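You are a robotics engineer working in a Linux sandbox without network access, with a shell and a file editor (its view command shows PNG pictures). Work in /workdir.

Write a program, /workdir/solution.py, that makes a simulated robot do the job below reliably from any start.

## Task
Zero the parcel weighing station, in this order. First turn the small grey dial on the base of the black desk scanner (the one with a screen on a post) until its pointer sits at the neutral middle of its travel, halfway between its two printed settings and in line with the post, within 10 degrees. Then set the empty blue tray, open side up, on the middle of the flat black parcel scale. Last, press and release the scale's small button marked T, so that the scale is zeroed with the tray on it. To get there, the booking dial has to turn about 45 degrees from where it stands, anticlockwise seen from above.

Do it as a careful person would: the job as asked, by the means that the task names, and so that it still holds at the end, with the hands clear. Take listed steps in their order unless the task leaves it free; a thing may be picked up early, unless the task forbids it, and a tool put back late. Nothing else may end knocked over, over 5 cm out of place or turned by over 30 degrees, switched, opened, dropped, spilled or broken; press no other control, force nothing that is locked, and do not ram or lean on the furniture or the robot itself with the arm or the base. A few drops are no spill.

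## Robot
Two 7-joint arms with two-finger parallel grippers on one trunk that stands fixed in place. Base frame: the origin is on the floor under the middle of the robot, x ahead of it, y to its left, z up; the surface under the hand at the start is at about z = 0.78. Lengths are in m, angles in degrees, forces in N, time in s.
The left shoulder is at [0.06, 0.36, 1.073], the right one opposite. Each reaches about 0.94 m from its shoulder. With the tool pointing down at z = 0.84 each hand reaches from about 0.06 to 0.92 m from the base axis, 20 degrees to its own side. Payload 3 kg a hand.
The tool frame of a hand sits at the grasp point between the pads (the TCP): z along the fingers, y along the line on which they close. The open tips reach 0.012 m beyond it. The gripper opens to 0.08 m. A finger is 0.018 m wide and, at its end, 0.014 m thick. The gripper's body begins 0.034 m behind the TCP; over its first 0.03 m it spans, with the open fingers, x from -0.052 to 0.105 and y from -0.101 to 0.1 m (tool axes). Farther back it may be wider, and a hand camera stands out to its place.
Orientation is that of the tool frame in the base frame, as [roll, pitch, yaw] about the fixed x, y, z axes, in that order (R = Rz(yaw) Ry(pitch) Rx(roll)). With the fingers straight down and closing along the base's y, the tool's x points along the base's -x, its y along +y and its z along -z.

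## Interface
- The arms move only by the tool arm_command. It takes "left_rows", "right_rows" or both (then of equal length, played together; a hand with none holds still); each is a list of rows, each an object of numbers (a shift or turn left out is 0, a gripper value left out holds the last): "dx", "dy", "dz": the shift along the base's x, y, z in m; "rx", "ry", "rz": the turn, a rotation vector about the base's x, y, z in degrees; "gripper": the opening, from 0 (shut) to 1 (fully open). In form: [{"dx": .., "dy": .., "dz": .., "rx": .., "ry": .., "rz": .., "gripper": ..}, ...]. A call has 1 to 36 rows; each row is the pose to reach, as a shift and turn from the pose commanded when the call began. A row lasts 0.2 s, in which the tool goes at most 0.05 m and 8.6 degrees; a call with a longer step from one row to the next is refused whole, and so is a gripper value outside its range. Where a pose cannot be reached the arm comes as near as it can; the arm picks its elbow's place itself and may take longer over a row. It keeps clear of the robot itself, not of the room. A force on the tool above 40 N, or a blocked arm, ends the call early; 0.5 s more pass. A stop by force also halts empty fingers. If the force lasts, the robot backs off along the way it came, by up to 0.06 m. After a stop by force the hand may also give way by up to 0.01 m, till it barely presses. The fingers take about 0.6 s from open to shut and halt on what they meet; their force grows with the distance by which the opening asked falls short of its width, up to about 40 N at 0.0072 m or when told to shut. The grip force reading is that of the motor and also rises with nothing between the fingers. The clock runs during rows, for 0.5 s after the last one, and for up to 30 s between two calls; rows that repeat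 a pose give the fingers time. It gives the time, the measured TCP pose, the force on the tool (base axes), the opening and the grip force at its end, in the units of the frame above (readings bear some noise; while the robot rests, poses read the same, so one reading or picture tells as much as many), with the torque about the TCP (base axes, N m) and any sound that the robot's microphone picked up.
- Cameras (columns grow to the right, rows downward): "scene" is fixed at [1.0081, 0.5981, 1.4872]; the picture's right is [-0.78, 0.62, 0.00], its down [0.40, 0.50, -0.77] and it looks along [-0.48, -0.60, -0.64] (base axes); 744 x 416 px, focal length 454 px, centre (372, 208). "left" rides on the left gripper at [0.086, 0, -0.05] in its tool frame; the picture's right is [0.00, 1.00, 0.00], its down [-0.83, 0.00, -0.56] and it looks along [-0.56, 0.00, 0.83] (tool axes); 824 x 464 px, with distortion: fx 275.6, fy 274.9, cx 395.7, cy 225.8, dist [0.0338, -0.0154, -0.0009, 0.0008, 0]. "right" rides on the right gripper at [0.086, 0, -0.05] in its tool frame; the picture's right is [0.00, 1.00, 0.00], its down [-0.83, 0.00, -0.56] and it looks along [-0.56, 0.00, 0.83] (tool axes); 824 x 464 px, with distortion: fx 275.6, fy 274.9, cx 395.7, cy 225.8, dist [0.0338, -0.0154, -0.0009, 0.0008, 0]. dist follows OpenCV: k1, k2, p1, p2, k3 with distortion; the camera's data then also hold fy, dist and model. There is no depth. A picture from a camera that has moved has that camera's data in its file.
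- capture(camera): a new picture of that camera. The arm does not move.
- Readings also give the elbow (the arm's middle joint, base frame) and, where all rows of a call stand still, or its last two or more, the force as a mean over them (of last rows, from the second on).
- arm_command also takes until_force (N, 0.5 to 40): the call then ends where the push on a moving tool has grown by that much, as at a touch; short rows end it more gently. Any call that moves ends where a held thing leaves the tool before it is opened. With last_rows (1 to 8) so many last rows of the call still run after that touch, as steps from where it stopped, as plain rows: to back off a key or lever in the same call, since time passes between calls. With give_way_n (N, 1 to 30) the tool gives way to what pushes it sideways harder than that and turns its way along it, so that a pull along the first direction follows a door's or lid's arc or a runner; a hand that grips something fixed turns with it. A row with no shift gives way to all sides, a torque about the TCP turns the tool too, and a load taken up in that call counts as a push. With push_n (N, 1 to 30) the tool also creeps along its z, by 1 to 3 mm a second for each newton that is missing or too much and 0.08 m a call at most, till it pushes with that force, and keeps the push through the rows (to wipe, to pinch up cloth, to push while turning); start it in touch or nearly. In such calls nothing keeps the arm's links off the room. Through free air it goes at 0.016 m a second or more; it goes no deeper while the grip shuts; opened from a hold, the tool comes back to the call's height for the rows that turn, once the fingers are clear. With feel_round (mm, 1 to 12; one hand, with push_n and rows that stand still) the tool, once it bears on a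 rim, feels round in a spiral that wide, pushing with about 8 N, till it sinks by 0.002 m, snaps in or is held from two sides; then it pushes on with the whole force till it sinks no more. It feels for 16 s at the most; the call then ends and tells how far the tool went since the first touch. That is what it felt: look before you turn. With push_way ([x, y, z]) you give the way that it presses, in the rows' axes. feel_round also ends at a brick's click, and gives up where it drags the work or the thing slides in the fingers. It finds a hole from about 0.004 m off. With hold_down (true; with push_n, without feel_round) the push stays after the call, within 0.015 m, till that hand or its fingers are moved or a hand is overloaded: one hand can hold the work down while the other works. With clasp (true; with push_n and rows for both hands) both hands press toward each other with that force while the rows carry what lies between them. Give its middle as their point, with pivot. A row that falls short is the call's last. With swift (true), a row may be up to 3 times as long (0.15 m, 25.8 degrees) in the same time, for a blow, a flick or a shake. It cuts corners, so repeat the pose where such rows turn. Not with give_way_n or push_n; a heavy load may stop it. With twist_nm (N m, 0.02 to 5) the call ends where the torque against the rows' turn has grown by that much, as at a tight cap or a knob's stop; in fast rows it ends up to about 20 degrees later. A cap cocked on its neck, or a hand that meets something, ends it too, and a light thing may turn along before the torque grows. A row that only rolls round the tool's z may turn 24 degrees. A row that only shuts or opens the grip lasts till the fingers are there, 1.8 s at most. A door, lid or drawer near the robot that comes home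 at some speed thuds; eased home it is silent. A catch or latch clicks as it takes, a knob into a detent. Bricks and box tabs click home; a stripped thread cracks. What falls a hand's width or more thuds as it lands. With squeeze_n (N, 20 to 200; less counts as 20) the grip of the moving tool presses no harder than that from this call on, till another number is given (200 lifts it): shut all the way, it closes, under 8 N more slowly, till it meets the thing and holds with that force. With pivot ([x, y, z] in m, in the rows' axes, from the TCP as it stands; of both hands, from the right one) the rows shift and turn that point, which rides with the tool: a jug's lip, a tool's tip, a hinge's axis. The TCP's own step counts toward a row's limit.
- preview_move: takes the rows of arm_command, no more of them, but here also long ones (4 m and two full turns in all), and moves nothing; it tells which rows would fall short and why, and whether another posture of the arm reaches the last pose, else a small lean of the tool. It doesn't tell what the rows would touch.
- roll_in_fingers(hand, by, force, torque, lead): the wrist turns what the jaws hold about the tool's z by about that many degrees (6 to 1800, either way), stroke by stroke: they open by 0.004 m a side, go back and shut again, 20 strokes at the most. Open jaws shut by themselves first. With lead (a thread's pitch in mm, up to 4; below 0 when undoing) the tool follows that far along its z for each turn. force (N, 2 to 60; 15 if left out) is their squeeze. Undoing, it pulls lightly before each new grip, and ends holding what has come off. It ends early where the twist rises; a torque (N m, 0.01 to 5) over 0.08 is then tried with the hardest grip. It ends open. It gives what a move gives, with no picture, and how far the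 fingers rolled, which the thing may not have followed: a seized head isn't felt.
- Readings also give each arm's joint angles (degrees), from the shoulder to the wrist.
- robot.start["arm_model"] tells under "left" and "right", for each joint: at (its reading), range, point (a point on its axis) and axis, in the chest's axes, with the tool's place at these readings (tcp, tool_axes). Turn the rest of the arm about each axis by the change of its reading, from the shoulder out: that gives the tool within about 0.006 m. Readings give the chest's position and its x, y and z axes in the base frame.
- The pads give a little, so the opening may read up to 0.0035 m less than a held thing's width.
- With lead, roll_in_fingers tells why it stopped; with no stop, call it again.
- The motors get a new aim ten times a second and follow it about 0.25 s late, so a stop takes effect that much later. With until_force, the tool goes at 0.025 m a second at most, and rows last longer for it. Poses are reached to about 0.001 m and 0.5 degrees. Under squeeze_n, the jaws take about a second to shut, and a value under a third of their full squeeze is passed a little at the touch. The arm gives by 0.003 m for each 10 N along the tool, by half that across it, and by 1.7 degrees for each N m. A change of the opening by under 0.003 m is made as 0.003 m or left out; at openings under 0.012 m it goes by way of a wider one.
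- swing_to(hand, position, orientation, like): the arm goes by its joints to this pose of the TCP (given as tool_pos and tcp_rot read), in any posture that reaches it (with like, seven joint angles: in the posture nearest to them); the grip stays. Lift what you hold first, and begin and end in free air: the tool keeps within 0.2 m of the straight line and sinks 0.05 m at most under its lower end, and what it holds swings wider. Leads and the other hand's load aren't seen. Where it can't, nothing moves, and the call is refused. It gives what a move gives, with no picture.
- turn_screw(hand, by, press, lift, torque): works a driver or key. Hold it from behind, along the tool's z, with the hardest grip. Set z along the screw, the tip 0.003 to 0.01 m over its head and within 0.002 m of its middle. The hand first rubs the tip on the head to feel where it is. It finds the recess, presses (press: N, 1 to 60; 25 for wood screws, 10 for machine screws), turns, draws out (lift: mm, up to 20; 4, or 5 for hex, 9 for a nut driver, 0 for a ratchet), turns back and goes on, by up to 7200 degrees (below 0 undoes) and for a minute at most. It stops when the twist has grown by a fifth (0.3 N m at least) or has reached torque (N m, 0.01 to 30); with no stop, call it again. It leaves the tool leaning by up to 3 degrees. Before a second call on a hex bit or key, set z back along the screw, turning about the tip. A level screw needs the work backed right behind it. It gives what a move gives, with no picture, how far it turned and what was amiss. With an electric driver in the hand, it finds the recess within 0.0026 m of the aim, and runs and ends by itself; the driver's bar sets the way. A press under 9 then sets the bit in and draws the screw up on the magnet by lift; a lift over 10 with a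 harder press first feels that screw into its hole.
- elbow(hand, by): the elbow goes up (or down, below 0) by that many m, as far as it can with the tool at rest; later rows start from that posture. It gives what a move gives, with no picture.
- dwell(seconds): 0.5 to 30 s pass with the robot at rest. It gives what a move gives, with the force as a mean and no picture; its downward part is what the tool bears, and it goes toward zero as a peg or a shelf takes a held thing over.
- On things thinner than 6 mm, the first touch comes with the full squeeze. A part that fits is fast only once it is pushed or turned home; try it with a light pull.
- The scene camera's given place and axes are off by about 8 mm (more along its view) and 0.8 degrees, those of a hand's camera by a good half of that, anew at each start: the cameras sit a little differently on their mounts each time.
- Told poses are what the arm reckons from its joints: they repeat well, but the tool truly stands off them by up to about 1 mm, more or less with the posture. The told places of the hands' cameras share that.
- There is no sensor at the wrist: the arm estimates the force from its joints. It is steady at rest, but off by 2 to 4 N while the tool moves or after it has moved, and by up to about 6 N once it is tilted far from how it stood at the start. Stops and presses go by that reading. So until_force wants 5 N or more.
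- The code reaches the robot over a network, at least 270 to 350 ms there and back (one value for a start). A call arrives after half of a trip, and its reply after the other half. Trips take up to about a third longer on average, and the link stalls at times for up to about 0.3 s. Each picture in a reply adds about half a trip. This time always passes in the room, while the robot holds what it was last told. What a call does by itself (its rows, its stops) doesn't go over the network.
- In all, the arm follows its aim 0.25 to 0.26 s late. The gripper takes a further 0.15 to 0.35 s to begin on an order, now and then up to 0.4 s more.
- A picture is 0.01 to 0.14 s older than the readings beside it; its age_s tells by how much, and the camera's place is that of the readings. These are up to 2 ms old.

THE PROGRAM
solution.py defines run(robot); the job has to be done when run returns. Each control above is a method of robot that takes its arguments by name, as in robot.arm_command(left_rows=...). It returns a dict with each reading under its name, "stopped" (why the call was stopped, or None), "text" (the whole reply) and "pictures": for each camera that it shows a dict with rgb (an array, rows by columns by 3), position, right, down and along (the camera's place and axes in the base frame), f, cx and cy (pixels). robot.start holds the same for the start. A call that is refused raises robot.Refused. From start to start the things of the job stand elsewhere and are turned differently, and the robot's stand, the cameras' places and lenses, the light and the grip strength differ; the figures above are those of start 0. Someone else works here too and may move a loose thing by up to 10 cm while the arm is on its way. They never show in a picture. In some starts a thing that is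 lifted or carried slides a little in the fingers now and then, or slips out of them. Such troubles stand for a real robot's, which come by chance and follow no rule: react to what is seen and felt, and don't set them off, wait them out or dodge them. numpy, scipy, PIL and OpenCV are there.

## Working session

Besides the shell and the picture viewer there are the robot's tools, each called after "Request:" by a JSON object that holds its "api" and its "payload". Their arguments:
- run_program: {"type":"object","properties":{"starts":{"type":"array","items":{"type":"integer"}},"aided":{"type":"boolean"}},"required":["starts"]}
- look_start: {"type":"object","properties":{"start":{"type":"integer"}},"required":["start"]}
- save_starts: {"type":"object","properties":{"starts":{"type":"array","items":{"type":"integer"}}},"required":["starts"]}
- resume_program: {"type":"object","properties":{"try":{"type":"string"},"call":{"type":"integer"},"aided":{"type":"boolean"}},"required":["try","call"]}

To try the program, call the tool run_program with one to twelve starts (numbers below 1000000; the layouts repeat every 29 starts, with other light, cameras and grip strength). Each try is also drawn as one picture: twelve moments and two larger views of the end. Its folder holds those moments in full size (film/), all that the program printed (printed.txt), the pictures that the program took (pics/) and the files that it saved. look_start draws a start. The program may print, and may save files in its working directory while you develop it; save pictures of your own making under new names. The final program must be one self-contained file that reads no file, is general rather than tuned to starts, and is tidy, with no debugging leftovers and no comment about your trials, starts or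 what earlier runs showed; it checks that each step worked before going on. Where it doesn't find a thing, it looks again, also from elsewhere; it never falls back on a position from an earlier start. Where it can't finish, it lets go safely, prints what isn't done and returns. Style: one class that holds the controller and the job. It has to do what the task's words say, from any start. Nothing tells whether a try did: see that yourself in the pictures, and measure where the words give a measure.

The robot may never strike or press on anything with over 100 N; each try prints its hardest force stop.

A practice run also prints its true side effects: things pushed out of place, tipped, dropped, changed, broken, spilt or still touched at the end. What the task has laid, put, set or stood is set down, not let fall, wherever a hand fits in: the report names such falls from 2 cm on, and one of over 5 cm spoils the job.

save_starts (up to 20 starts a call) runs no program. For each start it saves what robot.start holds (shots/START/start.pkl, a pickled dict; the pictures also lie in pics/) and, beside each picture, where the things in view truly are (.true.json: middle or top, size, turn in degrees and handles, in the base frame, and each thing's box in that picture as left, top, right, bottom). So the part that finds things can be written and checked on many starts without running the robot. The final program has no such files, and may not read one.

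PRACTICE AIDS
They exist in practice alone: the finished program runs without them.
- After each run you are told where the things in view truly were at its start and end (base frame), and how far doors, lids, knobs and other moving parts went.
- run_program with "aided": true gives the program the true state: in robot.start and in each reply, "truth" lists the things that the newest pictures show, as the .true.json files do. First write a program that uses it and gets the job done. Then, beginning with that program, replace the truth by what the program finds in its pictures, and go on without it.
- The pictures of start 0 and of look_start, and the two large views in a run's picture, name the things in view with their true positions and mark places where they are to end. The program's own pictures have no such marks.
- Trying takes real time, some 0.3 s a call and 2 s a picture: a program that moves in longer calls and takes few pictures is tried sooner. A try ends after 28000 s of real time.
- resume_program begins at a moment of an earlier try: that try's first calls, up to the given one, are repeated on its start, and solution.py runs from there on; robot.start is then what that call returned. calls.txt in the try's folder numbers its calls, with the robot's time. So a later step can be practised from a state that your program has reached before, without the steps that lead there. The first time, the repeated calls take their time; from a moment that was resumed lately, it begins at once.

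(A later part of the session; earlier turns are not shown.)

Request:
{"api": "run_program", "payload": {"starts": [16,17,18,19,20,21,22,23,24,25,26,27], "aided": true}}

```text
start 16: the program ran to its end; ended at 114 s after 60 calls; force stops 0; side effects: none; picture: runs/009_start16/film.png
truly, at the start (base frame, m): booking dial middle [0.915, 0.23, 0.819], turned to 45.0 degrees (shut -45.0, open 45.0); weighing tray middle [0.308, -0.186, 0.795], turned 150.0 degrees; parcel scale pan top [0.688, 0.23, 0.808], turned -90.0 degrees; parcel scale tare button middle [0.555, 0.149, 0.809], slid to -0.0 (shut 0.0, open 0.002); ink pad middle [0.643, -0.11, 0.787], turned -90.0 degrees; delivery card middle [0.53, -0.01, 0.78], turned -90.0 degrees; rubber stamp middle [0.67, 0.02, 0.819], turned -90.0 degrees; ink pad lid middle [0.716, -0.11, 0.784], turned to 178.0 degrees (shut 0.0, open 178.0); stained parcel middle [0.34, 0.05, 0.832], turned -90.0 degrees; mailing bag middle [0.565, 0.491, 0.793], turned -164.0 degrees; print key middle [0.848, -0.05, 0.858], slid to -0.0 (shut 0.0, open 0.003); parcel scale middle [0.67, 0.23, 0.794], turned -90.0 degrees
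truly, at the end (base frame, m): booking dial middle [0.915, 0.23, 0.819], turned to 1.9 degrees (shut -45.0, open 45.0); weighing tray middle [0.688, 0.232, 0.823], turned 91.0 degrees; parcel scale pan top [0.688, 0.23, 0.808], turned -90.0 degrees; parcel scale tare button middle [0.555, 0.149, 0.809], slid to -0.0 (shut 0.0, open 0.002); parcel scale middle [0.67, 0.23, 0.794], turned -90.0 degrees; rubber stamp middle [0.67, 0.02, 0.819], turned -90.0 degrees; delivery card middle [0.53, -0.01, 0.78], turned -90.0 degrees; stained parcel middle [0.34, 0.05, 0.832], turned -90.0 degrees; mailing bag middle [0.565, 0.491, 0.793], turned -164.0 degrees; printer power switch middle [0.847, 0.03, 0.859], turned to -12.0 degrees (shut -12.0, open 12.0); desk scanner middle [0.839, 0.23, 1.032], turned -90.0 degrees; ink pad middle [0.643, -0.11, 0.787], turned -90.0 degrees; clear key middle [0.925, 0.135, 0.813], slid to -0.0 (shut 0.0, open 0.003); print key middle [0.848, -0.05, 0.858], slid to -0.0 (shut 0.0, open 0.003); ink pad lid middle [0.716, -0.11, 0.784], turned to 178.0 degrees (shut 0.0, open 178.0); label printer middle [0.896, -0.01, 0.82], turned -90.0 degrees
truly, parts that move: booking dial turns from -45 (shut) to 45 (open) degrees: 45 at the start, 1.9 to 45 on the way, 1.9 at the end; parcel scale tare button slides from 0 (shut) to 2 (open) mm: -0 at the start, -0 to 1.5 on the way, -0 at the end; ink pad lid turns from 0 (shut) to 178 (open) degrees: 178 at the start, 178 to 178 on the way, 178 at the end; print key slides from 0 (shut) to 3 (open) mm: -0 at the start, -0 to -0 on the way, -0 at the end; printer power switch turns from -12 (shut) to 12 (open) degrees: -12 at the start, -12 to -12 on the way, -12 at the end; clear key slides from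 0 (shut) to 3 (open) mm: -0 at the start, -0 to -0 on the way, -0 at the end; scanner power switch turns from -12 (shut) to 12 (open) degrees: -12 at the start, -12 to -12 on the way, -12 at the end; printer lid latch slides from 0 (shut) to 6 (open) mm: -0 at the start, -0 to -0 on the way, -0 at the end
The dial's pointer is -2.3 degrees from its middle.
Tray at [ 0.31  -0.186] 150, grip 150 -1 0.33
The tray is 2 mm from the middle of the scale, and the display reads 0 g.

start 17: the program ran to its end; ended at 133 s after 68 calls; force stops 0; side effects: none; picture: runs/009_start17/film.png
truly, at the start (base frame, m): booking dial middle [0.915, 0.23, 0.819], turned to 45.0 degrees (shut -45.0, open 45.0); weighing tray middle [0.297, -0.223, 0.795], turned -3.0 degrees; parcel scale pan top [0.688, 0.23, 0.808], turned -90.0 degrees; parcel scale tare button middle [0.555, 0.149, 0.809], slid to -0.0 (shut 0.0, open 0.002); ink pad middle [0.643, -0.11, 0.787], turned -90.0 degrees; delivery card middle [0.53, -0.01, 0.78], turned -90.0 degrees; mailing bag middle [0.565, 0.491, 0.793], turned -164.0 degrees; stained parcel middle [0.34, 0.05, 0.832], turned -90.0 degrees; rubber stamp middle [0.67, 0.02, 0.819], turned -90.0 degrees; ink pad lid middle [0.716, -0.11, 0.784], turned to 178.0 degrees (shut 0.0, open 178.0); parcel scale middle [0.67, 0.23, 0.794], turned -90.0 degrees; print key middle [0.848, -0.05, 0.858], slid to -0.0 (shut 0.0, open 0.003); desk scanner middle [0.839, 0.23, 1.032], turned -90.0 degrees
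truly, at the end (base frame, m): booking dial middle [0.915, 0.23, 0.819], turned to 0.7 degrees (shut -45.0, open 45.0); weighing tray middle [0.678, 0.231, 0.823], turned -90.0 degrees; parcel scale pan top [0.688, 0.23, 0.808], turned -90.0 degrees; parcel scale tare button middle [0.555, 0.149, 0.809], slid to -0.0 (shut 0.0, open 0.002); parcel scale middle [0.67, 0.23, 0.794], turned -90.0 degrees; rubber stamp middle [0.67, 0.02, 0.819], turned -90.0 degrees; delivery card middle [0.53, -0.01, 0.78], turned -90.0 degrees; stained parcel middle [0.34, 0.05, 0.832], turned -90.0 degrees; mailing bag middle [0.565, 0.491, 0.793], turned -164.0 degrees; printer power switch middle [0.847, 0.03, 0.859], turned to -12.0 degrees (shut -12.0, open 12.0); desk scanner middle [0.839, 0.23, 1.032], turned -90.0 degrees; ink pad middle [0.643, -0.11, 0.787], turned -90.0 degrees; clear key middle [0.925, 0.135, 0.813], slid to -0.0 (shut 0.0, open 0.003); print key middle [0.848, -0.05, 0.858], slid to -0.0 (shut 0.0, open 0.003); ink pad lid middle [0.716, -0.11, 0.784], turned to 178.0 degrees (shut 0.0, open 178.0); scanner power switch middle [0.925, 0.325, 0.814], turned to -12.0 degrees (shut -12.0, open 12.0)
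truly, parts that move: booking dial turns from -45 (shut) to 45 (open) degrees: 45 at the start, 0.7 to 45 on the way, 0.7 at the end; parcel scale tare button slides from 0 (shut) to 2 (open) mm: -0 at the start, -0 to 1.7 on the way, -0 at the end; ink pad lid turns from 0 (shut) to 178 (open) degrees: 178 at the start, 178 to 178 on the way, 178 at the end; print key slides from 0 (shut) to 3 (open) mm: -0 at the start, -0 to -0 on the way, -0 at the end; printer power switch turns from -12 (shut) to 12 (open) degrees: -12 at the start, -12 to -12 on the way, -12 at the end; clear key slides from 0 (shut) to 3 (open) mm: -0 at the start, -0 to -0 on the way, -0 at the end; scanner power switch turns from -12 (shut) to 12 (open) degrees: -12 at the start, -12 to -12 on the way, -12 at the end; printer lid latch slides from 0 (shut) to 6 (open) mm: -0 at the start, -0 to -0 on the way, -0 at the end
The dial's pointer is -1.3 degrees from its middle.
Tray at [ 0.297 -0.226] 177, grip 177 -1 -0.06
The tray has moved.
Tray at [ 0.382 -0.192] 177, grip 177 -1 -0.06
The tray is 12 mm from the middle of the scale, and the display reads 0 g.

start 18: the program ran to its end; ended at 44 s after 24 calls; force stops 1, the hardest at 40 N; side effects: none; picture: runs/009_start18/film.png
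truly, at the start (base frame, m): booking dial middle [0.915, 0.18, 0.819], turned to 45.0 degrees (shut -45.0, open 45.0); weighing tray middle [0.289, -0.24, 0.795], turned -171.0 degrees; parcel scale pan top [0.688, 0.18, 0.808], turned -90.0 degrees; parcel scale tare button middle [0.555, 0.099, 0.809], slid to -0.0 (shut 0.0, open 0.002); ink pad middle [0.643, -0.16, 0.787], turned -90.0 degrees; rubber stamp middle [0.67, -0.03, 0.819], turned -90.0 degrees; ink pad lid middle [0.716, -0.16, 0.784], turned to 178.0 degrees (shut 0.0, open 178.0); print key middle [0.848, -0.1, 0.858], slid to -0.0 (shut 0.0, open 0.003); delivery card middle [0.53, -0.06, 0.78], turned -90.0 degrees; printer lid latch middle [0.883, -0.105, 0.864], slid to -0.0 (shut 0.0, open 0.006); printer power switch middle [0.847, -0.02, 0.859], turned to -12.0 degrees (shut -12.0, open 12.0); scanner trigger middle [0.909, -0.25, 0.885], slid to -0.0 (shut 0.0, open 0.004); hand scanner middle [0.911, -0.25, 0.866], turned -90.0 degrees; mailing bag middle [0.565, 0.441, 0.793], turned -164.0 degrees; label printer middle [0.896, -0.06, 0.82], turned -90.0 degrees; stained parcel middle [0.34, 0.0, 0.832], turned -90.0 degrees
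truly, at the end (base frame, m): booking dial middle [0.915, 0.18, 0.819], turned to 44.9 degrees (shut -45.0, open 45.0); weighing tray middle [0.289, -0.24, 0.795], turned -171.0 degrees; parcel scale pan top [0.688, 0.18, 0.808], turned -90.0 degrees; parcel scale tare button middle [0.555, 0.099, 0.809], slid to -0.0 (shut 0.0, open 0.002); mailing bag middle [0.565, 0.441, 0.793], turned -164.0 degrees; parcel scale middle [0.67, 0.18, 0.794], turned -90.0 degrees; stained parcel middle [0.34, 0.0, 0.832], turned -90.0 degrees; mailing bag middle [0.829, 0.432, 0.796], turned -104.0 degrees; rubber stamp middle [0.67, -0.03, 0.819], turned -90.0 degrees; delivery card middle [0.53, -0.06, 0.78], turned -90.0 degrees; mailing bag middle [0.597, 0.675, 0.795], turned -70.0 degrees; desk scanner middle [0.839, 0.18, 1.032], turned -90.0 degrees
truly, parts that move: booking dial turns from -45 (shut) to 45 (open) degrees: 45 at the start, 25 to 45 on the way, 44.9 at the end; parcel scale tare button slides from 0 (shut) to 2 (open) mm: -0 at the start, -0 to -0 on the way, -0 at the end; ink pad lid turns from 0 (shut) to 178 (open) degrees: 178 at the start, 178 to 178 on the way, 178 at the end; print key slides from 0 (shut) to 3 (open) mm: -0 at the start, -0 to -0 on the way, -0 at the end; printer lid latch slides from 0 (shut) to 6 (open) mm: -0 at the start, -0 to -0 on the way, -0 at the end; printer power switch turns from -12 (shut) to 12 (open) degrees: -12 at the start, -12 to -12 on the way, -12 at the end; scanner trigger slides from 0 (shut) to 4 (open) mm: -0 at the start, -0 to -0 on the way, -0 at the end; scanner power switch turns from -12 (shut) to 12 (open) degrees: -12 at the start, -12 to -12 on the way, -12 at the end
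Not done: the dial at its middle, the tray on the scale, the scale zeroed (the left arm was stopped: stopped in row 4 (left hand): the force on the tool passed its limit at 40 N (the readings are from after the stop); the commanded pose is now the measured one).

start 19: the program ran to its end; ended at 134 s after 68 calls; force stops 0; side effects: none; picture: runs/009_start19/film.png
truly, at the start (base frame, m): booking dial middle [0.915, 0.18, 0.819], turned to 45.0 degrees (shut -45.0, open 45.0); weighing tray middle [0.37, -0.234, 0.795], turned 175.0 degrees; parcel scale pan top [0.688, 0.18, 0.808], turned -90.0 degrees; parcel scale tare button middle [0.555, 0.099, 0.809], slid to -0.0 (shut 0.0, open 0.002); ink pad middle [0.643, -0.16, 0.787], turned -90.0 degrees; rubber stamp middle [0.67, -0.03, 0.819], turned -90.0 degrees; ink pad lid middle [0.716, -0.16, 0.784], turned to 178.0 degrees (shut 0.0, open 178.0); print key middle [0.848, -0.1, 0.858], slid to -0.0 (shut 0.0, open 0.003); printer lid latch middle [0.883, -0.105, 0.864], slid to -0.0 (shut 0.0, open 0.006); printer power switch middle [0.847, -0.02, 0.859], turned to -12.0 degrees (shut -12.0, open 12.0); delivery card middle [0.53, -0.06, 0.78], turned -90.0 degrees; scanner trigger middle [0.909, -0.25, 0.885], slid to -0.0 (shut 0.0, open 0.004); hand scanner middle [0.911, -0.25, 0.866], turned -90.0 degrees; label printer middle [0.896, -0.06, 0.82], turned -90.0 degrees; printer lid middle [0.951, -0.06, 0.868], turned to 0.0 degrees (shut 0.0, open 105.0); mailing bag middle [0.565, 0.441, 0.793], turned -164.0 degrees
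truly, at the end (base frame, m): booking dial middle [0.915, 0.18, 0.819], turned to -0.6 degrees (shut -45.0, open 45.0); weighing tray middle [0.687, 0.179, 0.823], turned 91.0 degrees; parcel scale pan top [0.688, 0.18, 0.808], turned -90.0 degrees; parcel scale tare button middle [0.555, 0.099, 0.809], slid to -0.0 (shut 0.0, open 0.002); parcel scale middle [0.67, 0.18, 0.794], turned -90.0 degrees; rubber stamp middle [0.67, -0.03, 0.819], turned -90.0 degrees; delivery card middle [0.53, -0.06, 0.78], turned -90.0 degrees; stained parcel middle [0.34, 0.0, 0.832], turned -90.0 degrees; mailing bag middle [0.565, 0.441, 0.793], turned -164.0 degrees; printer power switch middle [0.847, -0.02, 0.859], turned to -12.0 degrees (shut -12.0, open 12.0); desk scanner middle [0.839, 0.18, 1.032], turned -90.0 degrees; ink pad middle [0.643, -0.16, 0.787], turned -90.0 degrees; clear key middle [0.925, 0.085, 0.813], slid to -0.0 (shut 0.0, open 0.003); print key middle [0.848, -0.1, 0.858], slid to -0.0 (shut 0.0, open 0.003); scanner power switch middle [0.925, 0.275, 0.814], turned to -12.0 degrees (shut -12.0, open 12.0); ink pad lid middle [0.716, -0.16, 0.784], turned to 178.0 degrees (shut 0.0, open 178.0)
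truly, parts that move: booking dial turns from -45 (shut) to 45 (open) degrees: 45 at the start, -0.6 to 45 on the way, -0.6 at the end; parcel scale tare button slides from 0 (shut) to 2 (open) mm: -0 at the start, -0 to 1.5 on the way, -0 at the end; ink pad lid turns from 0 (shut) to 178 (open) degrees: 178 at the start, 178 to 178 on the way, 178 at the end; print key slides from 0 (shut) to 3 (open) mm: -0 at the start, -0 to -0 on the way, -0 at the end; printer lid latch slides from 0 (shut) to 6 (open) mm: -0 at the start, -0 to -0 on the way, -0 at the end; printer power switch turns from -12 (shut) to 12 (open) degrees: -12 at the start, -12 to -12 on the way, -12 at the end; scanner trigger slides from 0 (shut) to 4 (open) mm: -0 at the start, -0 to -0 on the way, -0 at the end; printer lid turns from 0 (shut) to 105 (open) degrees: 0 at the start, 0 to 0 on the way, 0 at the end
The dial's pointer is 0.3 degrees from its middle.
Tray at [ 0.369 -0.236] 176, grip 176 -1 -0.06
The tray has moved.
Tray at [ 0.323 -0.257] 176, grip 176 -1 -0.06
The tray is 2 mm from the middle of the scale, and the display reads 0 g.

start 20: the program ran to its end; ended at 111 s after 60 calls; force stops 0; side effects: none; picture: runs/009_start20/film.png
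truly, at the start (base frame, m): booking dial middle [0.915, 0.18, 0.819], turned to 45.0 degrees (shut -45.0, open 45.0); weighing tray middle [0.344, -0.225, 0.795], turned -87.0 degrees; parcel scale pan top [0.688, 0.18, 0.808], turned -90.0 degrees; parcel scale tare button middle [0.555, 0.099, 0.809], slid to -0.0 (shut 0.0, open 0.002); rubber stamp middle [0.67, -0.03, 0.819], turned -90.0 degrees; ink pad middle [0.643, -0.16, 0.787], turned -90.0 degrees; delivery card middle [0.53, -0.06, 0.78], turned -90.0 degrees; ink pad lid middle [0.716, -0.16, 0.784], turned to 178.0 degrees (shut 0.0, open 178.0); print key middle [0.848, -0.1, 0.858], slid to -0.0 (shut 0.0, open 0.003); mailing bag middle [0.565, 0.441, 0.793], turned -164.0 degrees; printer power switch middle [0.847, -0.02, 0.859], turned to -12.0 degrees (shut -12.0, open 12.0); printer lid latch middle [0.883, -0.105, 0.864], slid to -0.0 (shut 0.0, open 0.006); stained parcel middle [0.34, 0.0, 0.832], turned -90.0 degrees; scanner trigger middle [0.909, -0.25, 0.885], slid to -0.0 (shut 0.0, open 0.004); hand scanner middle [0.911, -0.25, 0.866], turned -90.0 degrees; parcel scale middle [0.67, 0.18, 0.794], turned -90.0 degrees
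truly, at the end (base frame, m): booking dial middle [0.915, 0.18, 0.819], turned to -0.9 degrees (shut -45.0, open 45.0); weighing tray middle [0.688, 0.181, 0.823], turned -89.0 degrees; parcel scale pan top [0.688, 0.18, 0.808], turned -90.0 degrees; parcel scale tare button middle [0.555, 0.099, 0.809], slid to -0.0 (shut 0.0, open 0.002); parcel scale middle [0.67, 0.18, 0.794], turned -90.0 degrees; rubber stamp middle [0.67, -0.03, 0.819], turned -90.0 degrees; delivery card middle [0.53, -0.06, 0.78], turned -90.0 degrees; stained parcel middle [0.34, 0.0, 0.832], turned -90.0 degrees; mailing bag middle [0.565, 0.441, 0.793], turned -164.0 degrees; printer power switch middle [0.847, -0.02, 0.859], turned to -12.0 degrees (shut -12.0, open 12.0); desk scanner middle [0.839, 0.18, 1.032], turned -90.0 degrees; ink pad middle [0.643, -0.16, 0.787], turned -90.0 degrees; clear key middle [0.925, 0.085, 0.813], slid to -0.0 (shut 0.0, open 0.003); print key middle [0.848, -0.1, 0.858], slid to -0.0 (shut 0.0, open 0.003); ink pad lid middle [0.716, -0.16, 0.784], turned to 178.0 degrees (shut 0.0, open 178.0); label printer middle [0.896, -0.06, 0.82], turned -90.0 degrees
truly, parts that move: booking dial turns from -45 (shut) to 45 (open) degrees: 45 at the start, -0.9 to 45 on the way, -0.9 at the end; parcel scale tare button slides from 0 (shut) to 2 (open) mm: -0 at the start, -0 to 1.5 on the way, -0 at the end; ink pad lid turns from 0 (shut) to 178 (open) degrees: 178 at the start, 178 to 178 on the way, 178 at the end; print key slides from 0 (shut) to 3 (open) mm: -0 at the start, -0 to -0 on the way, -0 at the end; printer power switch turns from -12 (shut) to 12 (open) degrees: -12 at the start, -12 to -12 on the way, -12 at the end; printer lid latch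 slides from 0 (shut) to 6 (open) mm: -0 at the start, -0 to -0 on the way, -0 at the end; scanner trigger slides from 0 (shut) to 4 (open) mm: -0 at the start, -0 to -0 on the way, -0 at the end; scanner power switch turns from -12 (shut) to 12 (open) degrees: -12 at the start, -12 to -12 on the way, -12 at the end
The dial's pointer is 0.8 degrees from its middle.
Tray at [ 0.345 -0.225] 93, grip 93 1 0.31
The tray is 1 mm from the middle of the scale, and the display reads 0 g.

start 21: the program ran to its end; ended at 174 s after 81 calls; force stops 0; side effects: none; picture: runs/009_start21/film.png
truly, at the start (base frame, m): booking dial middle [0.965, 0.23, 0.819], turned to 45.0 degrees (shut -45.0, open 45.0); weighing tray middle [0.335, -0.172, 0.795], turned -175.0 degrees; parcel scale pan top [0.738, 0.23, 0.808], turned -90.0 degrees; parcel scale tare button middle [0.605, 0.149, 0.809], slid to -0.0 (shut 0.0, open 0.002); mailing bag middle [0.615, 0.491, 0.793], turned -164.0 degrees; parcel scale middle [0.72, 0.23, 0.794], turned -90.0 degrees; rubber stamp middle [0.72, 0.02, 0.819], turned -90.0 degrees; ink pad middle [0.693, -0.11, 0.787], turned -90.0 degrees; print key middle [0.898, -0.05, 0.858], slid to -0.0 (shut 0.0, open 0.003); ink pad lid middle [0.766, -0.11, 0.784], turned to 178.0 degrees (shut 0.0, open 178.0); printer power switch middle [0.897, 0.03, 0.859], turned to -12.0 degrees (shut -12.0, open 12.0); delivery card middle [0.58, -0.01, 0.78], turned -90.0 degrees; printer lid latch middle [0.933, -0.055, 0.864], slid to -0.0 (shut 0.0, open 0.006); scanner trigger middle [0.959, -0.2, 0.885], slid to -0.0 (shut 0.0, open 0.004); hand scanner middle [0.961, -0.2, 0.866], turned -90.0 degrees
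truly, at the end (base frame, m): booking dial middle [0.965, 0.23, 0.819], turned to 0.2 degrees (shut -45.0, open 45.0); weighing tray middle [0.335, -0.172, 0.795], turned -175.0 degrees; parcel scale tare button middle [0.605, 0.149, 0.809], slid to -0.0 (shut 0.0, open 0.002); parcel scale middle [0.72, 0.23, 0.794], turned -90.0 degrees; stained parcel middle [0.39, 0.05, 0.832], turned -90.0 degrees; delivery card middle [0.58, -0.01, 0.78], turned -90.0 degrees; rubber stamp middle [0.72, 0.02, 0.819], turned -90.0 degrees
truly, parts that move: booking dial turns from -45 (shut) to 45 (open) degrees: 45 at the start, 0.1 to 45 on the way, 0.2 at the end; parcel scale tare button slides from 0 (shut) to 2 (open) mm: -0 at the start, -0 to -0 on the way, -0 at the end; print key slides from 0 (shut) to 3 (open) mm: -0 at the start, -0 to -0 on the way, -0 at the end; ink pad lid turns from 0 (shut) to 178 (open) degrees: 178 at the start, 178 to 178 on the way, 178 at the end; printer power switch turns from -12 (shut) to 12 (open) degrees: -12 at the start, -12 to -12 on the way, -12 at the end; printer lid latch slides from 0 (shut) to 6 (open) mm: -0 at the start, -0 to -0 on the way, -0 at the end; scanner trigger slides from 0 (shut) to 4 (open) mm: -0 at the start, -0 to -0 on the way, -0 at the end; scanner power switch turns from -12 (shut) to 12 (open) degrees: -12 at the start, -12 to -12 on the way, -12 at the end
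The dial's pointer is 0.0 degrees from its middle.
Tray at [ 0.333 -0.168] 4, grip 4 -1 -0.06
Tray at [ 0.334 -0.17 ] 4, grip 4 -1 -0.06
Tray at [ 0.334 -0.169] 4, grip 4 -1 -0.06
Tray at [ 0.334 -0.169] 4, grip 4 -1 -0.06
Tray at [ 0.334 -0.169] 4, grip 4 -1 -0.06
The hand has met something over the tray.
Tray at [ 0.334 -0.169] 4, grip 4 -1 -0.06
Not done: the tray on the scale, the scale zeroed (the tray could not be brought to the scale).

start 22: the program ran to its end; ended at 115 s after 60 calls; force stops 0; side effects: none; picture: runs/009_start22/film.png
truly, at the start (base frame, m): booking dial middle [0.915, 0.18, 0.819], turned to 45.0 degrees (shut -45.0, open 45.0); weighing tray middle [0.341, -0.23, 0.795], turned 169.0 degrees; parcel scale pan top [0.688, 0.18, 0.808], turned -90.0 degrees; parcel scale tare button middle [0.555, 0.099, 0.809], slid to -0.0 (shut 0.0, open 0.002); ink pad middle [0.643, -0.16, 0.787], turned -90.0 degrees; mailing bag middle [0.565, 0.441, 0.793], turned -164.0 degrees; delivery card middle [0.53, -0.06, 0.78], turned -90.0 degrees; ink pad lid middle [0.716, -0.16, 0.784], turned to 178.0 degrees (shut 0.0, open 178.0); rubber stamp middle [0.67, -0.03, 0.819], turned -90.0 degrees; print key middle [0.848, -0.1, 0.858], slid to -0.0 (shut 0.0, open 0.003); parcel scale middle [0.67, 0.18, 0.794], turned -90.0 degrees; stained parcel middle [0.34, 0.0, 0.832], turned -90.0 degrees; scanner trigger middle [0.909, -0.25, 0.885], slid to -0.0 (shut 0.0, open 0.004); printer lid latch middle [0.883, -0.105, 0.864], slid to -0.0 (shut 0.0, open 0.006); printer power switch middle [0.847, -0.02, 0.859], turned to -12.0 degrees (shut -12.0, open 12.0); hand scanner middle [0.911, -0.25, 0.866], turned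 -90.0 degrees
truly, at the end (base frame, m): booking dial middle [0.915, 0.179, 0.819], turned to -1.1 degrees (shut -45.0, open 45.0); weighing tray middle [0.687, 0.183, 0.823], turned 91.0 degrees; parcel scale pan top [0.688, 0.18, 0.808], turned -90.0 degrees; parcel scale tare button middle [0.555, 0.099, 0.809], slid to -0.0 (shut 0.0, open 0.002); parcel scale middle [0.67, 0.18, 0.794], turned -90.0 degrees; rubber stamp middle [0.67, -0.03, 0.819], turned -90.0 degrees; delivery card middle [0.53, -0.06, 0.78], turned -90.0 degrees; stained parcel middle [0.34, 0.0, 0.832], turned -90.0 degrees; mailing bag middle [0.565, 0.441, 0.793], turned -164.0 degrees; printer power switch middle [0.847, -0.02, 0.859], turned to -12.0 degrees (shut -12.0, open 12.0); desk scanner middle [0.84, 0.179, 1.032], turned -90.0 degrees; ink pad middle [0.643, -0.16, 0.787], turned -90.0 degrees; clear key middle [0.926, 0.084, 0.813], slid to -0.0 (shut 0.0, open 0.003); print key middle [0.848, -0.1, 0.858], slid to -0.0 (shut 0.0, open 0.003); scanner power switch middle [0.925, 0.274, 0.814], turned to -12.0 degrees (shut -12.0, open 12.0); ink pad lid middle [0.716, -0.16, 0.784], turned to 178.0 degrees (shut 0.0, open 178.0)
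truly, parts that move: booking dial turns from -45 (shut) to 45 (open) degrees: 45 at the start, -1.1 to 45 on the way, -1.1 at the end; parcel scale tare button slides from 0 (shut) to 2 (open) mm: -0 at the start, -0 to 1.4 on the way, -0 at the end; ink pad lid turns from 0 (shut) to 178 (open) degrees: 178 at the start, 178 to 178 on the way, 178 at the end; print key slides from 0 (shut) to 3 (open) mm: -0 at the start, -0 to -0 on the way, -0 at the end; scanner trigger slides from 0 (shut) to 4 (open) mm: -0 at the start, -0 to -0 on the way, -0 at the end; printer lid latch slides from 0 (shut) to 6 (open) mm: -0 at the start, -0 to -0 on the way, -0 at the end; printer power switch turns from -12 (shut) to 12 (open) degrees: -12 at the start, -12 to -12 on the way, -12 at the end; scanner power switch turns from -12 (shut) to 12 (open) degrees: -12 at the start, -12 to -12 on the way, -12 at the end
The dial's pointer is 0.9 degrees from its middle.
Tray at [ 0.341 -0.232] 169, grip 169 -1 -0.08
The tray is 4 mm from the middle of the scale, and the display reads 0 g.

start 23: the program ran to its end; ended at 114 s after 60 calls; force stops 0; side effects: none; picture: runs/009_start23/film.png
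truly, at the start (base frame, m): booking dial middle [0.965, 0.23, 0.819], turned to 45.0 degrees (shut -45.0, open 45.0); weighing tray middle [0.382, -0.174, 0.795], turned 95.0 degrees; parcel scale pan top [0.738, 0.23, 0.808], turned -90.0 degrees; parcel scale tare button middle [0.605, 0.149, 0.809], slid to -0.0 (shut 0.0, open 0.002); stained parcel middle [0.39, 0.05, 0.832], turned -90.0 degrees; delivery card middle [0.58, -0.01, 0.78], turned -90.0 degrees; ink pad middle [0.693, -0.11, 0.787], turned -90.0 degrees; rubber stamp middle [0.72, 0.02, 0.819], turned -90.0 degrees; mailing bag middle [0.615, 0.491, 0.793], turned -164.0 degrees; parcel scale middle [0.72, 0.23, 0.794], turned -90.0 degrees; ink pad lid middle [0.766, -0.11, 0.784], turned to 178.0 degrees (shut 0.0, open 178.0)
truly, at the end (base frame, m): booking dial middle [0.965, 0.229, 0.819], turned to -1.6 degrees (shut -45.0, open 45.0); weighing tray middle [0.732, 0.23, 0.823], turned 90.0 degrees; parcel scale pan top [0.738, 0.23, 0.808], turned -90.0 degrees; parcel scale tare button middle [0.605, 0.149, 0.809], slid to -0.0 (shut 0.0, open 0.002); parcel scale middle [0.72, 0.23, 0.794], turned -90.0 degrees; rubber stamp middle [0.72, 0.02, 0.819], turned -90.0 degrees; delivery card middle [0.58, -0.01, 0.78], turned -90.0 degrees; stained parcel middle [0.39, 0.05, 0.832], turned -90.0 degrees; mailing bag middle [0.615, 0.491, 0.793], turned -164.0 degrees; printer power switch middle [0.897, 0.03, 0.859], turned to -12.0 degrees (shut -12.0, open 12.0); desk scanner middle [0.89, 0.228, 1.032], turned -90.0 degrees; ink pad middle [0.693, -0.11, 0.787], turned -90.0 degrees; clear key middle [0.976, 0.134, 0.813], slid to -0.0 (shut 0.0, open 0.003); print key middle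 [0.898, -0.05, 0.858], slid to -0.0 (shut 0.0, open 0.003); scanner power switch middle [0.975, 0.324, 0.814], turned to -12.0 degrees (shut -12.0, open 12.0); ink pad lid middle [0.766, -0.11, 0.784], turned to 178.0 degrees (shut 0.0, open 178.0)
truly, parts that move: booking dial turns from -45 (shut) to 45 (open) degrees: 45 at the start, -1.8 to 45 on the way, -1.6 at the end; parcel scale tare button slides from 0 (shut) to 2 (open) mm: -0 at the start, -0 to 1.7 on the way, -0 at the end; ink pad lid turns from 0 (shut) to 178 (open) degrees: 178 at the start, 178 to 178 on the way, 178 at the end; printer power switch turns from -12 (shut) to 12 (open) degrees: -12 at the start, -12 to -12 on the way, -12 at the end; print key slides from 0 (shut) to 3 (open) mm: -0 at the start, -0 to -0 on the way, -0 at the end; scanner power switch turns from -12 (shut) to 12 (open) degrees: -12 at the start, -12 to -12 on the way, -12 at the end; clear key slides from 0 (shut) to 3 (open) mm: -0 at the start, -0 to -0 on the way, -0 at the end; printer lid latch slides from 0 (shut) to 6 (open) mm: -0 at the start, -0 to -0 on the way, -0 at the end
The dial's pointer is 1.6 degrees from its middle.
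Tray at [ 0.383 -0.173] 95, grip 95 -1 -0.29
The tray is 8 mm from the middle of the scale, and the display reads 0 g.

start 24: the program ran to its end; ended at 111 s after 60 calls; force stops 0; side effects: none; picture: runs/009_start24/film.png
truly, at the start (base frame, m): booking dial middle [0.915, 0.18, 0.819], turned to 45.0 degrees (shut -45.0, open 45.0); weighing tray middle [0.3, -0.234, 0.795], turned 113.0 degrees; parcel scale pan top [0.688, 0.18, 0.808], turned -90.0 degrees; parcel scale tare button middle [0.555, 0.099, 0.809], slid to -0.0 (shut 0.0, open 0.002); delivery card middle [0.53, -0.06, 0.78], turned -90.0 degrees; ink pad middle [0.643, -0.16, 0.787], turned -90.0 degrees; rubber stamp middle [0.67, -0.03, 0.819], turned -90.0 degrees; stained parcel middle [0.34, 0.0, 0.832], turned -90.0 degrees; mailing bag middle [0.565, 0.441, 0.793], turned -164.0 degrees; ink pad lid middle [0.716, -0.16, 0.784], turned to 178.0 degrees (shut 0.0, open 178.0); parcel scale middle [0.67, 0.18, 0.794], turned -90.0 degrees; print key middle [0.848, -0.1, 0.858], slid to -0.0 (shut 0.0, open 0.003); desk scanner middle [0.839, 0.18, 1.032], turned -90.0 degrees; printer power switch middle [0.847, -0.02, 0.859], turned to -12.0 degrees (shut -12.0, open 12.0); printer lid latch middle [0.883, -0.105, 0.864], slid to -0.0 (shut 0.0, open 0.006); mailing bag middle [0.829, 0.432, 0.796], turned -104.0 degrees
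truly, at the end (base frame, m): booking dial middle [0.915, 0.18, 0.819], turned to 1.4 degrees (shut -45.0, open 45.0); weighing tray middle [0.689, 0.182, 0.823], turned 90.0 degrees; parcel scale pan top [0.688, 0.18, 0.808], turned -90.0 degrees; parcel scale tare button middle [0.555, 0.099, 0.809], slid to -0.0 (shut 0.0, open 0.002); parcel scale middle [0.67, 0.18, 0.794], turned -90.0 degrees; rubber stamp middle [0.67, -0.03, 0.819], turned -90.0 degrees; delivery card middle [0.53, -0.06, 0.78], turned -90.0 degrees; stained parcel middle [0.34, 0.0, 0.832], turned -90.0 degrees; mailing bag middle [0.565, 0.441, 0.793], turned -164.0 degrees; printer power switch middle [0.847, -0.02, 0.859], turned to -12.0 degrees (shut -12.0, open 12.0); desk scanner middle [0.839, 0.18, 1.032], turned -90.0 degrees; ink pad middle [0.643, -0.16, 0.787], turned -90.0 degrees; clear key middle [0.925, 0.085, 0.813], slid to -0.0 (shut 0.0, open 0.003); ink pad lid middle [0.716, -0.16, 0.784], turned to 178.0 degrees (shut 0.0, open 178.0); scanner power switch middle [0.925, 0.275, 0.814], turned to -12.0 degrees (shut -12.0, open 12.0); label printer middle [0.896, -0.06, 0.82], turned -90.0 degrees
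truly, parts that move: booking dial turns from -45 (shut) to 45 (open) degrees: 45 at the start, 1.3 to 45 on the way, 1.4 at the end; parcel scale tare button slides from 0 (shut) to 2 (open) mm: -0 at the start, -0 to 1.6 on the way, -0 at the end; ink pad lid turns from 0 (shut) to 178 (open) degrees: 178 at the start, 178 to 178 on the way, 178 at the end; print key slides from 0 (shut) to 3 (open) mm: -0 at the start, -0 to -0 on the way, -0 at the end; printer power switch turns from -12 (shut) to 12 (open) degrees: -12 at the start, -12 to -12 on the way, -12 at the end; printer lid latch slides from 0 (shut) to 6 (open) mm: -0 at the start, -0 to -0 on the way, -0 at the end; scanner power switch turns from -12 (shut) to 12 (open) degrees: -12 at the start, -12 to -12 on the way, -12 at the end; clear key slides from 0 (shut) to 3 (open) mm: -0 at the start, -0 to -0 on the way, -0 at the end
The dial's pointer is -1.5 degrees from its middle.
Tray at [ 0.301 -0.234] 113, grip 113 1 0.36
The tray is 2 mm from the middle of the scale, and the display reads 0 g.

start 25: the program ran to its end; ended at 116 s after 60 calls; force stops 0; side effects: none; picture: runs/009_start25/film.png
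truly, at the start (base frame, m): booking dial middle [0.965, 0.18, 0.819], turned to 45.0 degrees (shut -45.0, open 45.0); weighing tray middle [0.335, -0.194, 0.795], turned -164.0 degrees; parcel scale pan top [0.738, 0.18, 0.808], turned -90.0 degrees; parcel scale tare button middle [0.605, 0.099, 0.809], slid to -0.0 (shut 0.0, open 0.002); ink pad middle [0.693, -0.16, 0.787], turned -90.0 degrees; ink pad lid middle [0.766, -0.16, 0.784], turned to 178.0 degrees (shut 0.0, open 178.0); mailing bag middle [0.615, 0.441, 0.793], turned -164.0 degrees; delivery card middle [0.58, -0.06, 0.78], turned -90.0 degrees; rubber stamp middle [0.72, -0.03, 0.819], turned -90.0 degrees; print key middle [0.898, -0.1, 0.858], slid to -0.0 (shut 0.0, open 0.003); scanner trigger middle [0.959, -0.25, 0.885], slid to -0.0 (shut 0.0, open 0.004); hand scanner middle [0.961, -0.25, 0.866], turned -90.0 degrees; printer lid latch middle [0.933, -0.105, 0.864], slid to -0.0 (shut 0.0, open 0.006); printer power switch middle [0.897, -0.02, 0.859], turned to -12.0 degrees (shut -12.0, open 12.0); parcel scale middle [0.72, 0.18, 0.794], turned -90.0 degrees; stained parcel middle [0.39, 0.0, 0.832], turned -90.0 degrees
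truly, at the end (base frame, m): booking dial middle [0.965, 0.18, 0.819], turned to 1.0 degrees (shut -45.0, open 45.0); weighing tray middle [0.739, 0.18, 0.823], turned 90.0 degrees; parcel scale pan top [0.738, 0.18, 0.808], turned -90.0 degrees; parcel scale tare button middle [0.605, 0.099, 0.809], slid to -0.0 (shut 0.0, open 0.002); parcel scale middle [0.72, 0.18, 0.794], turned -90.0 degrees; rubber stamp middle [0.72, -0.03, 0.819], turned -90.0 degrees; delivery card middle [0.58, -0.06, 0.78], turned -90.0 degrees; stained parcel middle [0.39, 0.0, 0.832], turned -90.0 degrees; mailing bag middle [0.615, 0.441, 0.793], turned -164.0 degrees; printer power switch middle [0.897, -0.02, 0.859], turned to -12.0 degrees (shut -12.0, open 12.0); desk scanner middle [0.889, 0.18, 1.032], turned -90.0 degrees; ink pad middle [0.693, -0.16, 0.787], turned -90.0 degrees; clear key middle [0.975, 0.085, 0.813], slid to -0.0 (shut 0.0, open 0.003); print key middle [0.898, -0.1, 0.858], slid to -0.0 (shut 0.0, open 0.003); ink pad lid middle [0.766, -0.16, 0.784], turned to 178.0 degrees (shut 0.0, open 178.0); label printer middle [0.946, -0.06, 0.82], turned -90.0 degrees
truly, parts that move: booking dial turns from -45 (shut) to 45 (open) degrees: 45 at the start, 1 to 45 on the way, 1 at the end; parcel scale tare button slides from 0 (shut) to 2 (open) mm: -0 at the start, -0 to 1.5 on the way, -0 at the end; ink pad lid turns from 0 (shut) to 178 (open) degrees: 178 at the start, 178 to 178 on the way, 178 at the end; print key slides from 0 (shut) to 3 (open) mm: -0 at the start, -0 to -0 on the way, -0 at the end; scanner trigger slides from 0 (shut) to 4 (open) mm: -0 at the start, -0 to -0 on the way, -0 at the end; printer lid latch slides from 0 (shut)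 to 6 (open) mm: -0 at the start, -0 to -0 on the way, -0 at the end; printer power switch turns from -12 (shut) to 12 (open) degrees: -12 at the start, -12 to -12 on the way, -12 at the end; scanner power switch turns from -12 (shut) to 12 (open) degrees: -12 at the start, -12 to -12 on the way, -12 at the end
The dial's pointer is -0.9 degrees from its middle.
Tray at [ 0.336 -0.195] 16, grip 196 -1 -0.01
The tray is 1 mm from the middle of the scale, and the display reads 0 g.

start 26: the program ran to its end; ended at 113 s after 60 calls; force stops 0; side effects: none; picture: runs/009_start26/film.png
truly, at the start (base frame, m): booking dial middle [0.915, 0.18, 0.819], turned to 45.0 degrees (shut -45.0, open 45.0); weighing tray middle [0.29, -0.223, 0.795], turned -156.0 degrees; parcel scale pan top [0.688, 0.18, 0.808], turned -90.0 degrees; parcel scale tare button middle [0.555, 0.099, 0.809], slid to -0.0 (shut 0.0, open 0.002); mailing bag middle [0.565, 0.441, 0.793], turned -164.0 degrees; ink pad middle [0.643, -0.16, 0.787], turned -90.0 degrees; ink pad lid middle [0.716, -0.16, 0.784], turned to 178.0 degrees (shut 0.0, open 178.0); rubber stamp middle [0.67, -0.03, 0.819], turned -90.0 degrees; print key middle [0.848, -0.1, 0.858], slid to -0.0 (shut 0.0, open 0.003); parcel scale middle [0.67, 0.18, 0.794], turned -90.0 degrees; printer lid latch middle [0.883, -0.105, 0.864], slid to -0.0 (shut 0.0, open 0.006); delivery card middle [0.53, -0.06, 0.78], turned -90.0 degrees; scanner trigger middle [0.909, -0.25, 0.885], slid to -0.0 (shut 0.0, open 0.004); printer power switch middle [0.847, -0.02, 0.859], turned to -12.0 degrees (shut -12.0, open 12.0); hand scanner middle [0.911, -0.25, 0.866], turned -90.0 degrees; desk scanner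 middle [0.839, 0.18, 1.032], turned -90.0 degrees
truly, at the end (base frame, m): booking dial middle [0.915, 0.18, 0.819], turned to 0.1 degrees (shut -45.0, open 45.0); weighing tray middle [0.688, 0.181, 0.823], turned 90.0 degrees; parcel scale pan top [0.688, 0.18, 0.808], turned -90.0 degrees; parcel scale tare button middle [0.555, 0.099, 0.809], slid to -0.0 (shut 0.0, open 0.002); parcel scale middle [0.67, 0.18, 0.794], turned -90.0 degrees; rubber stamp middle [0.67, -0.03, 0.819], turned -90.0 degrees; delivery card middle [0.53, -0.06, 0.78], turned -90.0 degrees; stained parcel middle [0.34, 0.0, 0.832], turned -90.0 degrees; mailing bag middle [0.565, 0.441, 0.793], turned -164.0 degrees; printer power switch middle [0.847, -0.02, 0.859], turned to -12.0 degrees (shut -12.0, open 12.0); desk scanner middle [0.839, 0.18, 1.032], turned -90.0 degrees; ink pad middle [0.643, -0.16, 0.787], turned -90.0 degrees; clear key middle [0.925, 0.085, 0.813], slid to -0.0 (shut 0.0, open 0.003); print key middle [0.848, -0.1, 0.858], slid to -0.0 (shut 0.0, open 0.003); ink pad lid middle [0.716, -0.16, 0.784], turned to 178.0 degrees (shut 0.0, open 178.0); scanner power switch middle [0.925, 0.275, 0.814], turned to -12.0 degrees (shut -12.0, open 12.0)
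truly, parts that move: booking dial turns from -45 (shut) to 45 (open) degrees: 45 at the start, 0.1 to 45 on the way, 0.1 at the end; parcel scale tare button slides from 0 (shut) to 2 (open) mm: -0 at the start, -0 to 1.4 on the way, -0 at the end; ink pad lid turns from 0 (shut) to 178 (open) degrees: 178 at the start, 178 to 178 on the way, 178 at the end; print key slides from 0 (shut) to 3 (open) mm: -0 at the start, -0 to -0 on the way, -0 at the end; printer lid latch slides from 0 (shut) to 6 (open) mm: -0 at the start, -0 to -0 on the way, -0 at the end; scanner trigger slides from 0 (shut) to 4 (open) mm: -0 at the start, -0 to -0 on the way, -0 at the end; printer power switch turns from -12 (shut) to 12 (open) degrees: -12 at the start, -12 to -12 on the way, -12 at the end; scanner power switch turns from -12 (shut) to 12 (open) degrees: -12 at the start, -12 to -12 on the way, -12 at the end
The dial's pointer is -0.1 degrees from its middle.
Tray at [ 0.292 -0.224] 24, grip 204 -1 0.02
The tray is 2 mm from the middle of the scale, and the display reads 0 g.

start 27: the program ran to its end; ended at 113 s after 60 calls; force stops 0; side effects: none; picture: runs/009_start27/film.png
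truly, at the start (base frame, m): booking dial middle [0.915, 0.18, 0.819], turned to 45.0 degrees (shut -45.0, open 45.0); weighing tray middle [0.417, -0.267, 0.795], turned 169.0 degrees; parcel scale pan top [0.688, 0.18, 0.808], turned -90.0 degrees; parcel scale tare button middle [0.555, 0.099, 0.809], slid to -0.0 (shut 0.0, open 0.002); mailing bag middle [0.565, 0.441, 0.793], turned -164.0 degrees; ink pad middle [0.644, -0.16, 0.787], turned -90.0 degrees; delivery card middle [0.53, -0.06, 0.78], turned -90.0 degrees; rubber stamp middle [0.67, -0.03, 0.819], turned -90.0 degrees; stained parcel middle [0.34, 0.0, 0.832], turned -90.0 degrees; ink pad lid middle [0.716, -0.16, 0.784], turned to 178.0 degrees (shut 0.0, open 178.0); parcel scale middle [0.67, 0.18, 0.794], turned -90.0 degrees; print key middle [0.848, -0.1, 0.858], slid to -0.0 (shut 0.0, open 0.003)
truly, at the end (base frame, m): booking dial middle [0.915, 0.18, 0.819], turned to -0.9 degrees (shut -45.0, open 45.0); weighing tray middle [0.688, 0.178, 0.823], turned 90.0 degrees; parcel scale pan top [0.688, 0.18, 0.808], turned -90.0 degrees; parcel scale tare button middle [0.555, 0.099, 0.809], slid to -0.0 (shut 0.0, open 0.002); parcel scale middle [0.67, 0.18, 0.794], turned -90.0 degrees; rubber stamp middle [0.67, -0.03, 0.819], turned -90.0 degrees; delivery card middle [0.53, -0.06, 0.78], turned -90.0 degrees; stained parcel middle [0.34, 0.0, 0.832], turned -90.0 degrees; mailing bag middle [0.565, 0.441, 0.793], turned -164.0 degrees; printer power switch middle [0.847, -0.02, 0.859], turned to -12.0 degrees (shut -12.0, open 12.0); desk scanner middle [0.839, 0.18, 1.032], turned -90.0 degrees; ink pad middle [0.644, -0.16, 0.787], turned -90.0 degrees; clear key middle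 [0.925, 0.085, 0.813], slid to -0.0 (shut 0.0, open 0.003); print key middle [0.848, -0.1, 0.858], slid to -0.0 (shut 0.0, open 0.003); scanner power switch middle [0.925, 0.275, 0.814], turned to -12.0 degrees (shut -12.0, open 12.0); ink pad lid middle [0.716, -0.16, 0.784], turned to 178.0 degrees (shut 0.0, open 178.0)
truly, parts that move: booking dial turns from -45 (shut) to 45 (open) degrees: 45 at the start, -0.9 to 45 on the way, -0.9 at the end; parcel scale tare button slides from 0 (shut) to 2 (open) mm: -0 at the start, -0 to 1.5 on the way, -0 at the end; ink pad lid turns from 0 (shut) to 178 (open) degrees: 178 at the start, 178 to 178 on the way, 178 at the end; print key slides from 0 (shut) to 3 (open) mm: -0 at the start, -0 to -0 on the way, -0 at the end; printer power switch turns from -12 (shut) to 12 (open) degrees: -12 at the start, -12 to -12 on the way, -12 at the end; scanner power switch turns from -12 (shut) to 12 (open) degrees: -12 at the start, -12 to -12 on the way, -12 at the end; clear key slides from 0 (shut) to 3 (open) mm: -0 at the start, -0 to -0 on the way, -0 at the end; printer lid latch slides from 0 (shut) to 6 (open) mm: -0 at the start, -0 to -0 on the way, -0 at the end
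The dial's pointer is 0.7 degrees from its middle.
Tray at [ 0.416 -0.269] 168, grip 168 -1 -0.08
The tray is 5 mm from the middle of the scale, and the display reads 0 g.
```

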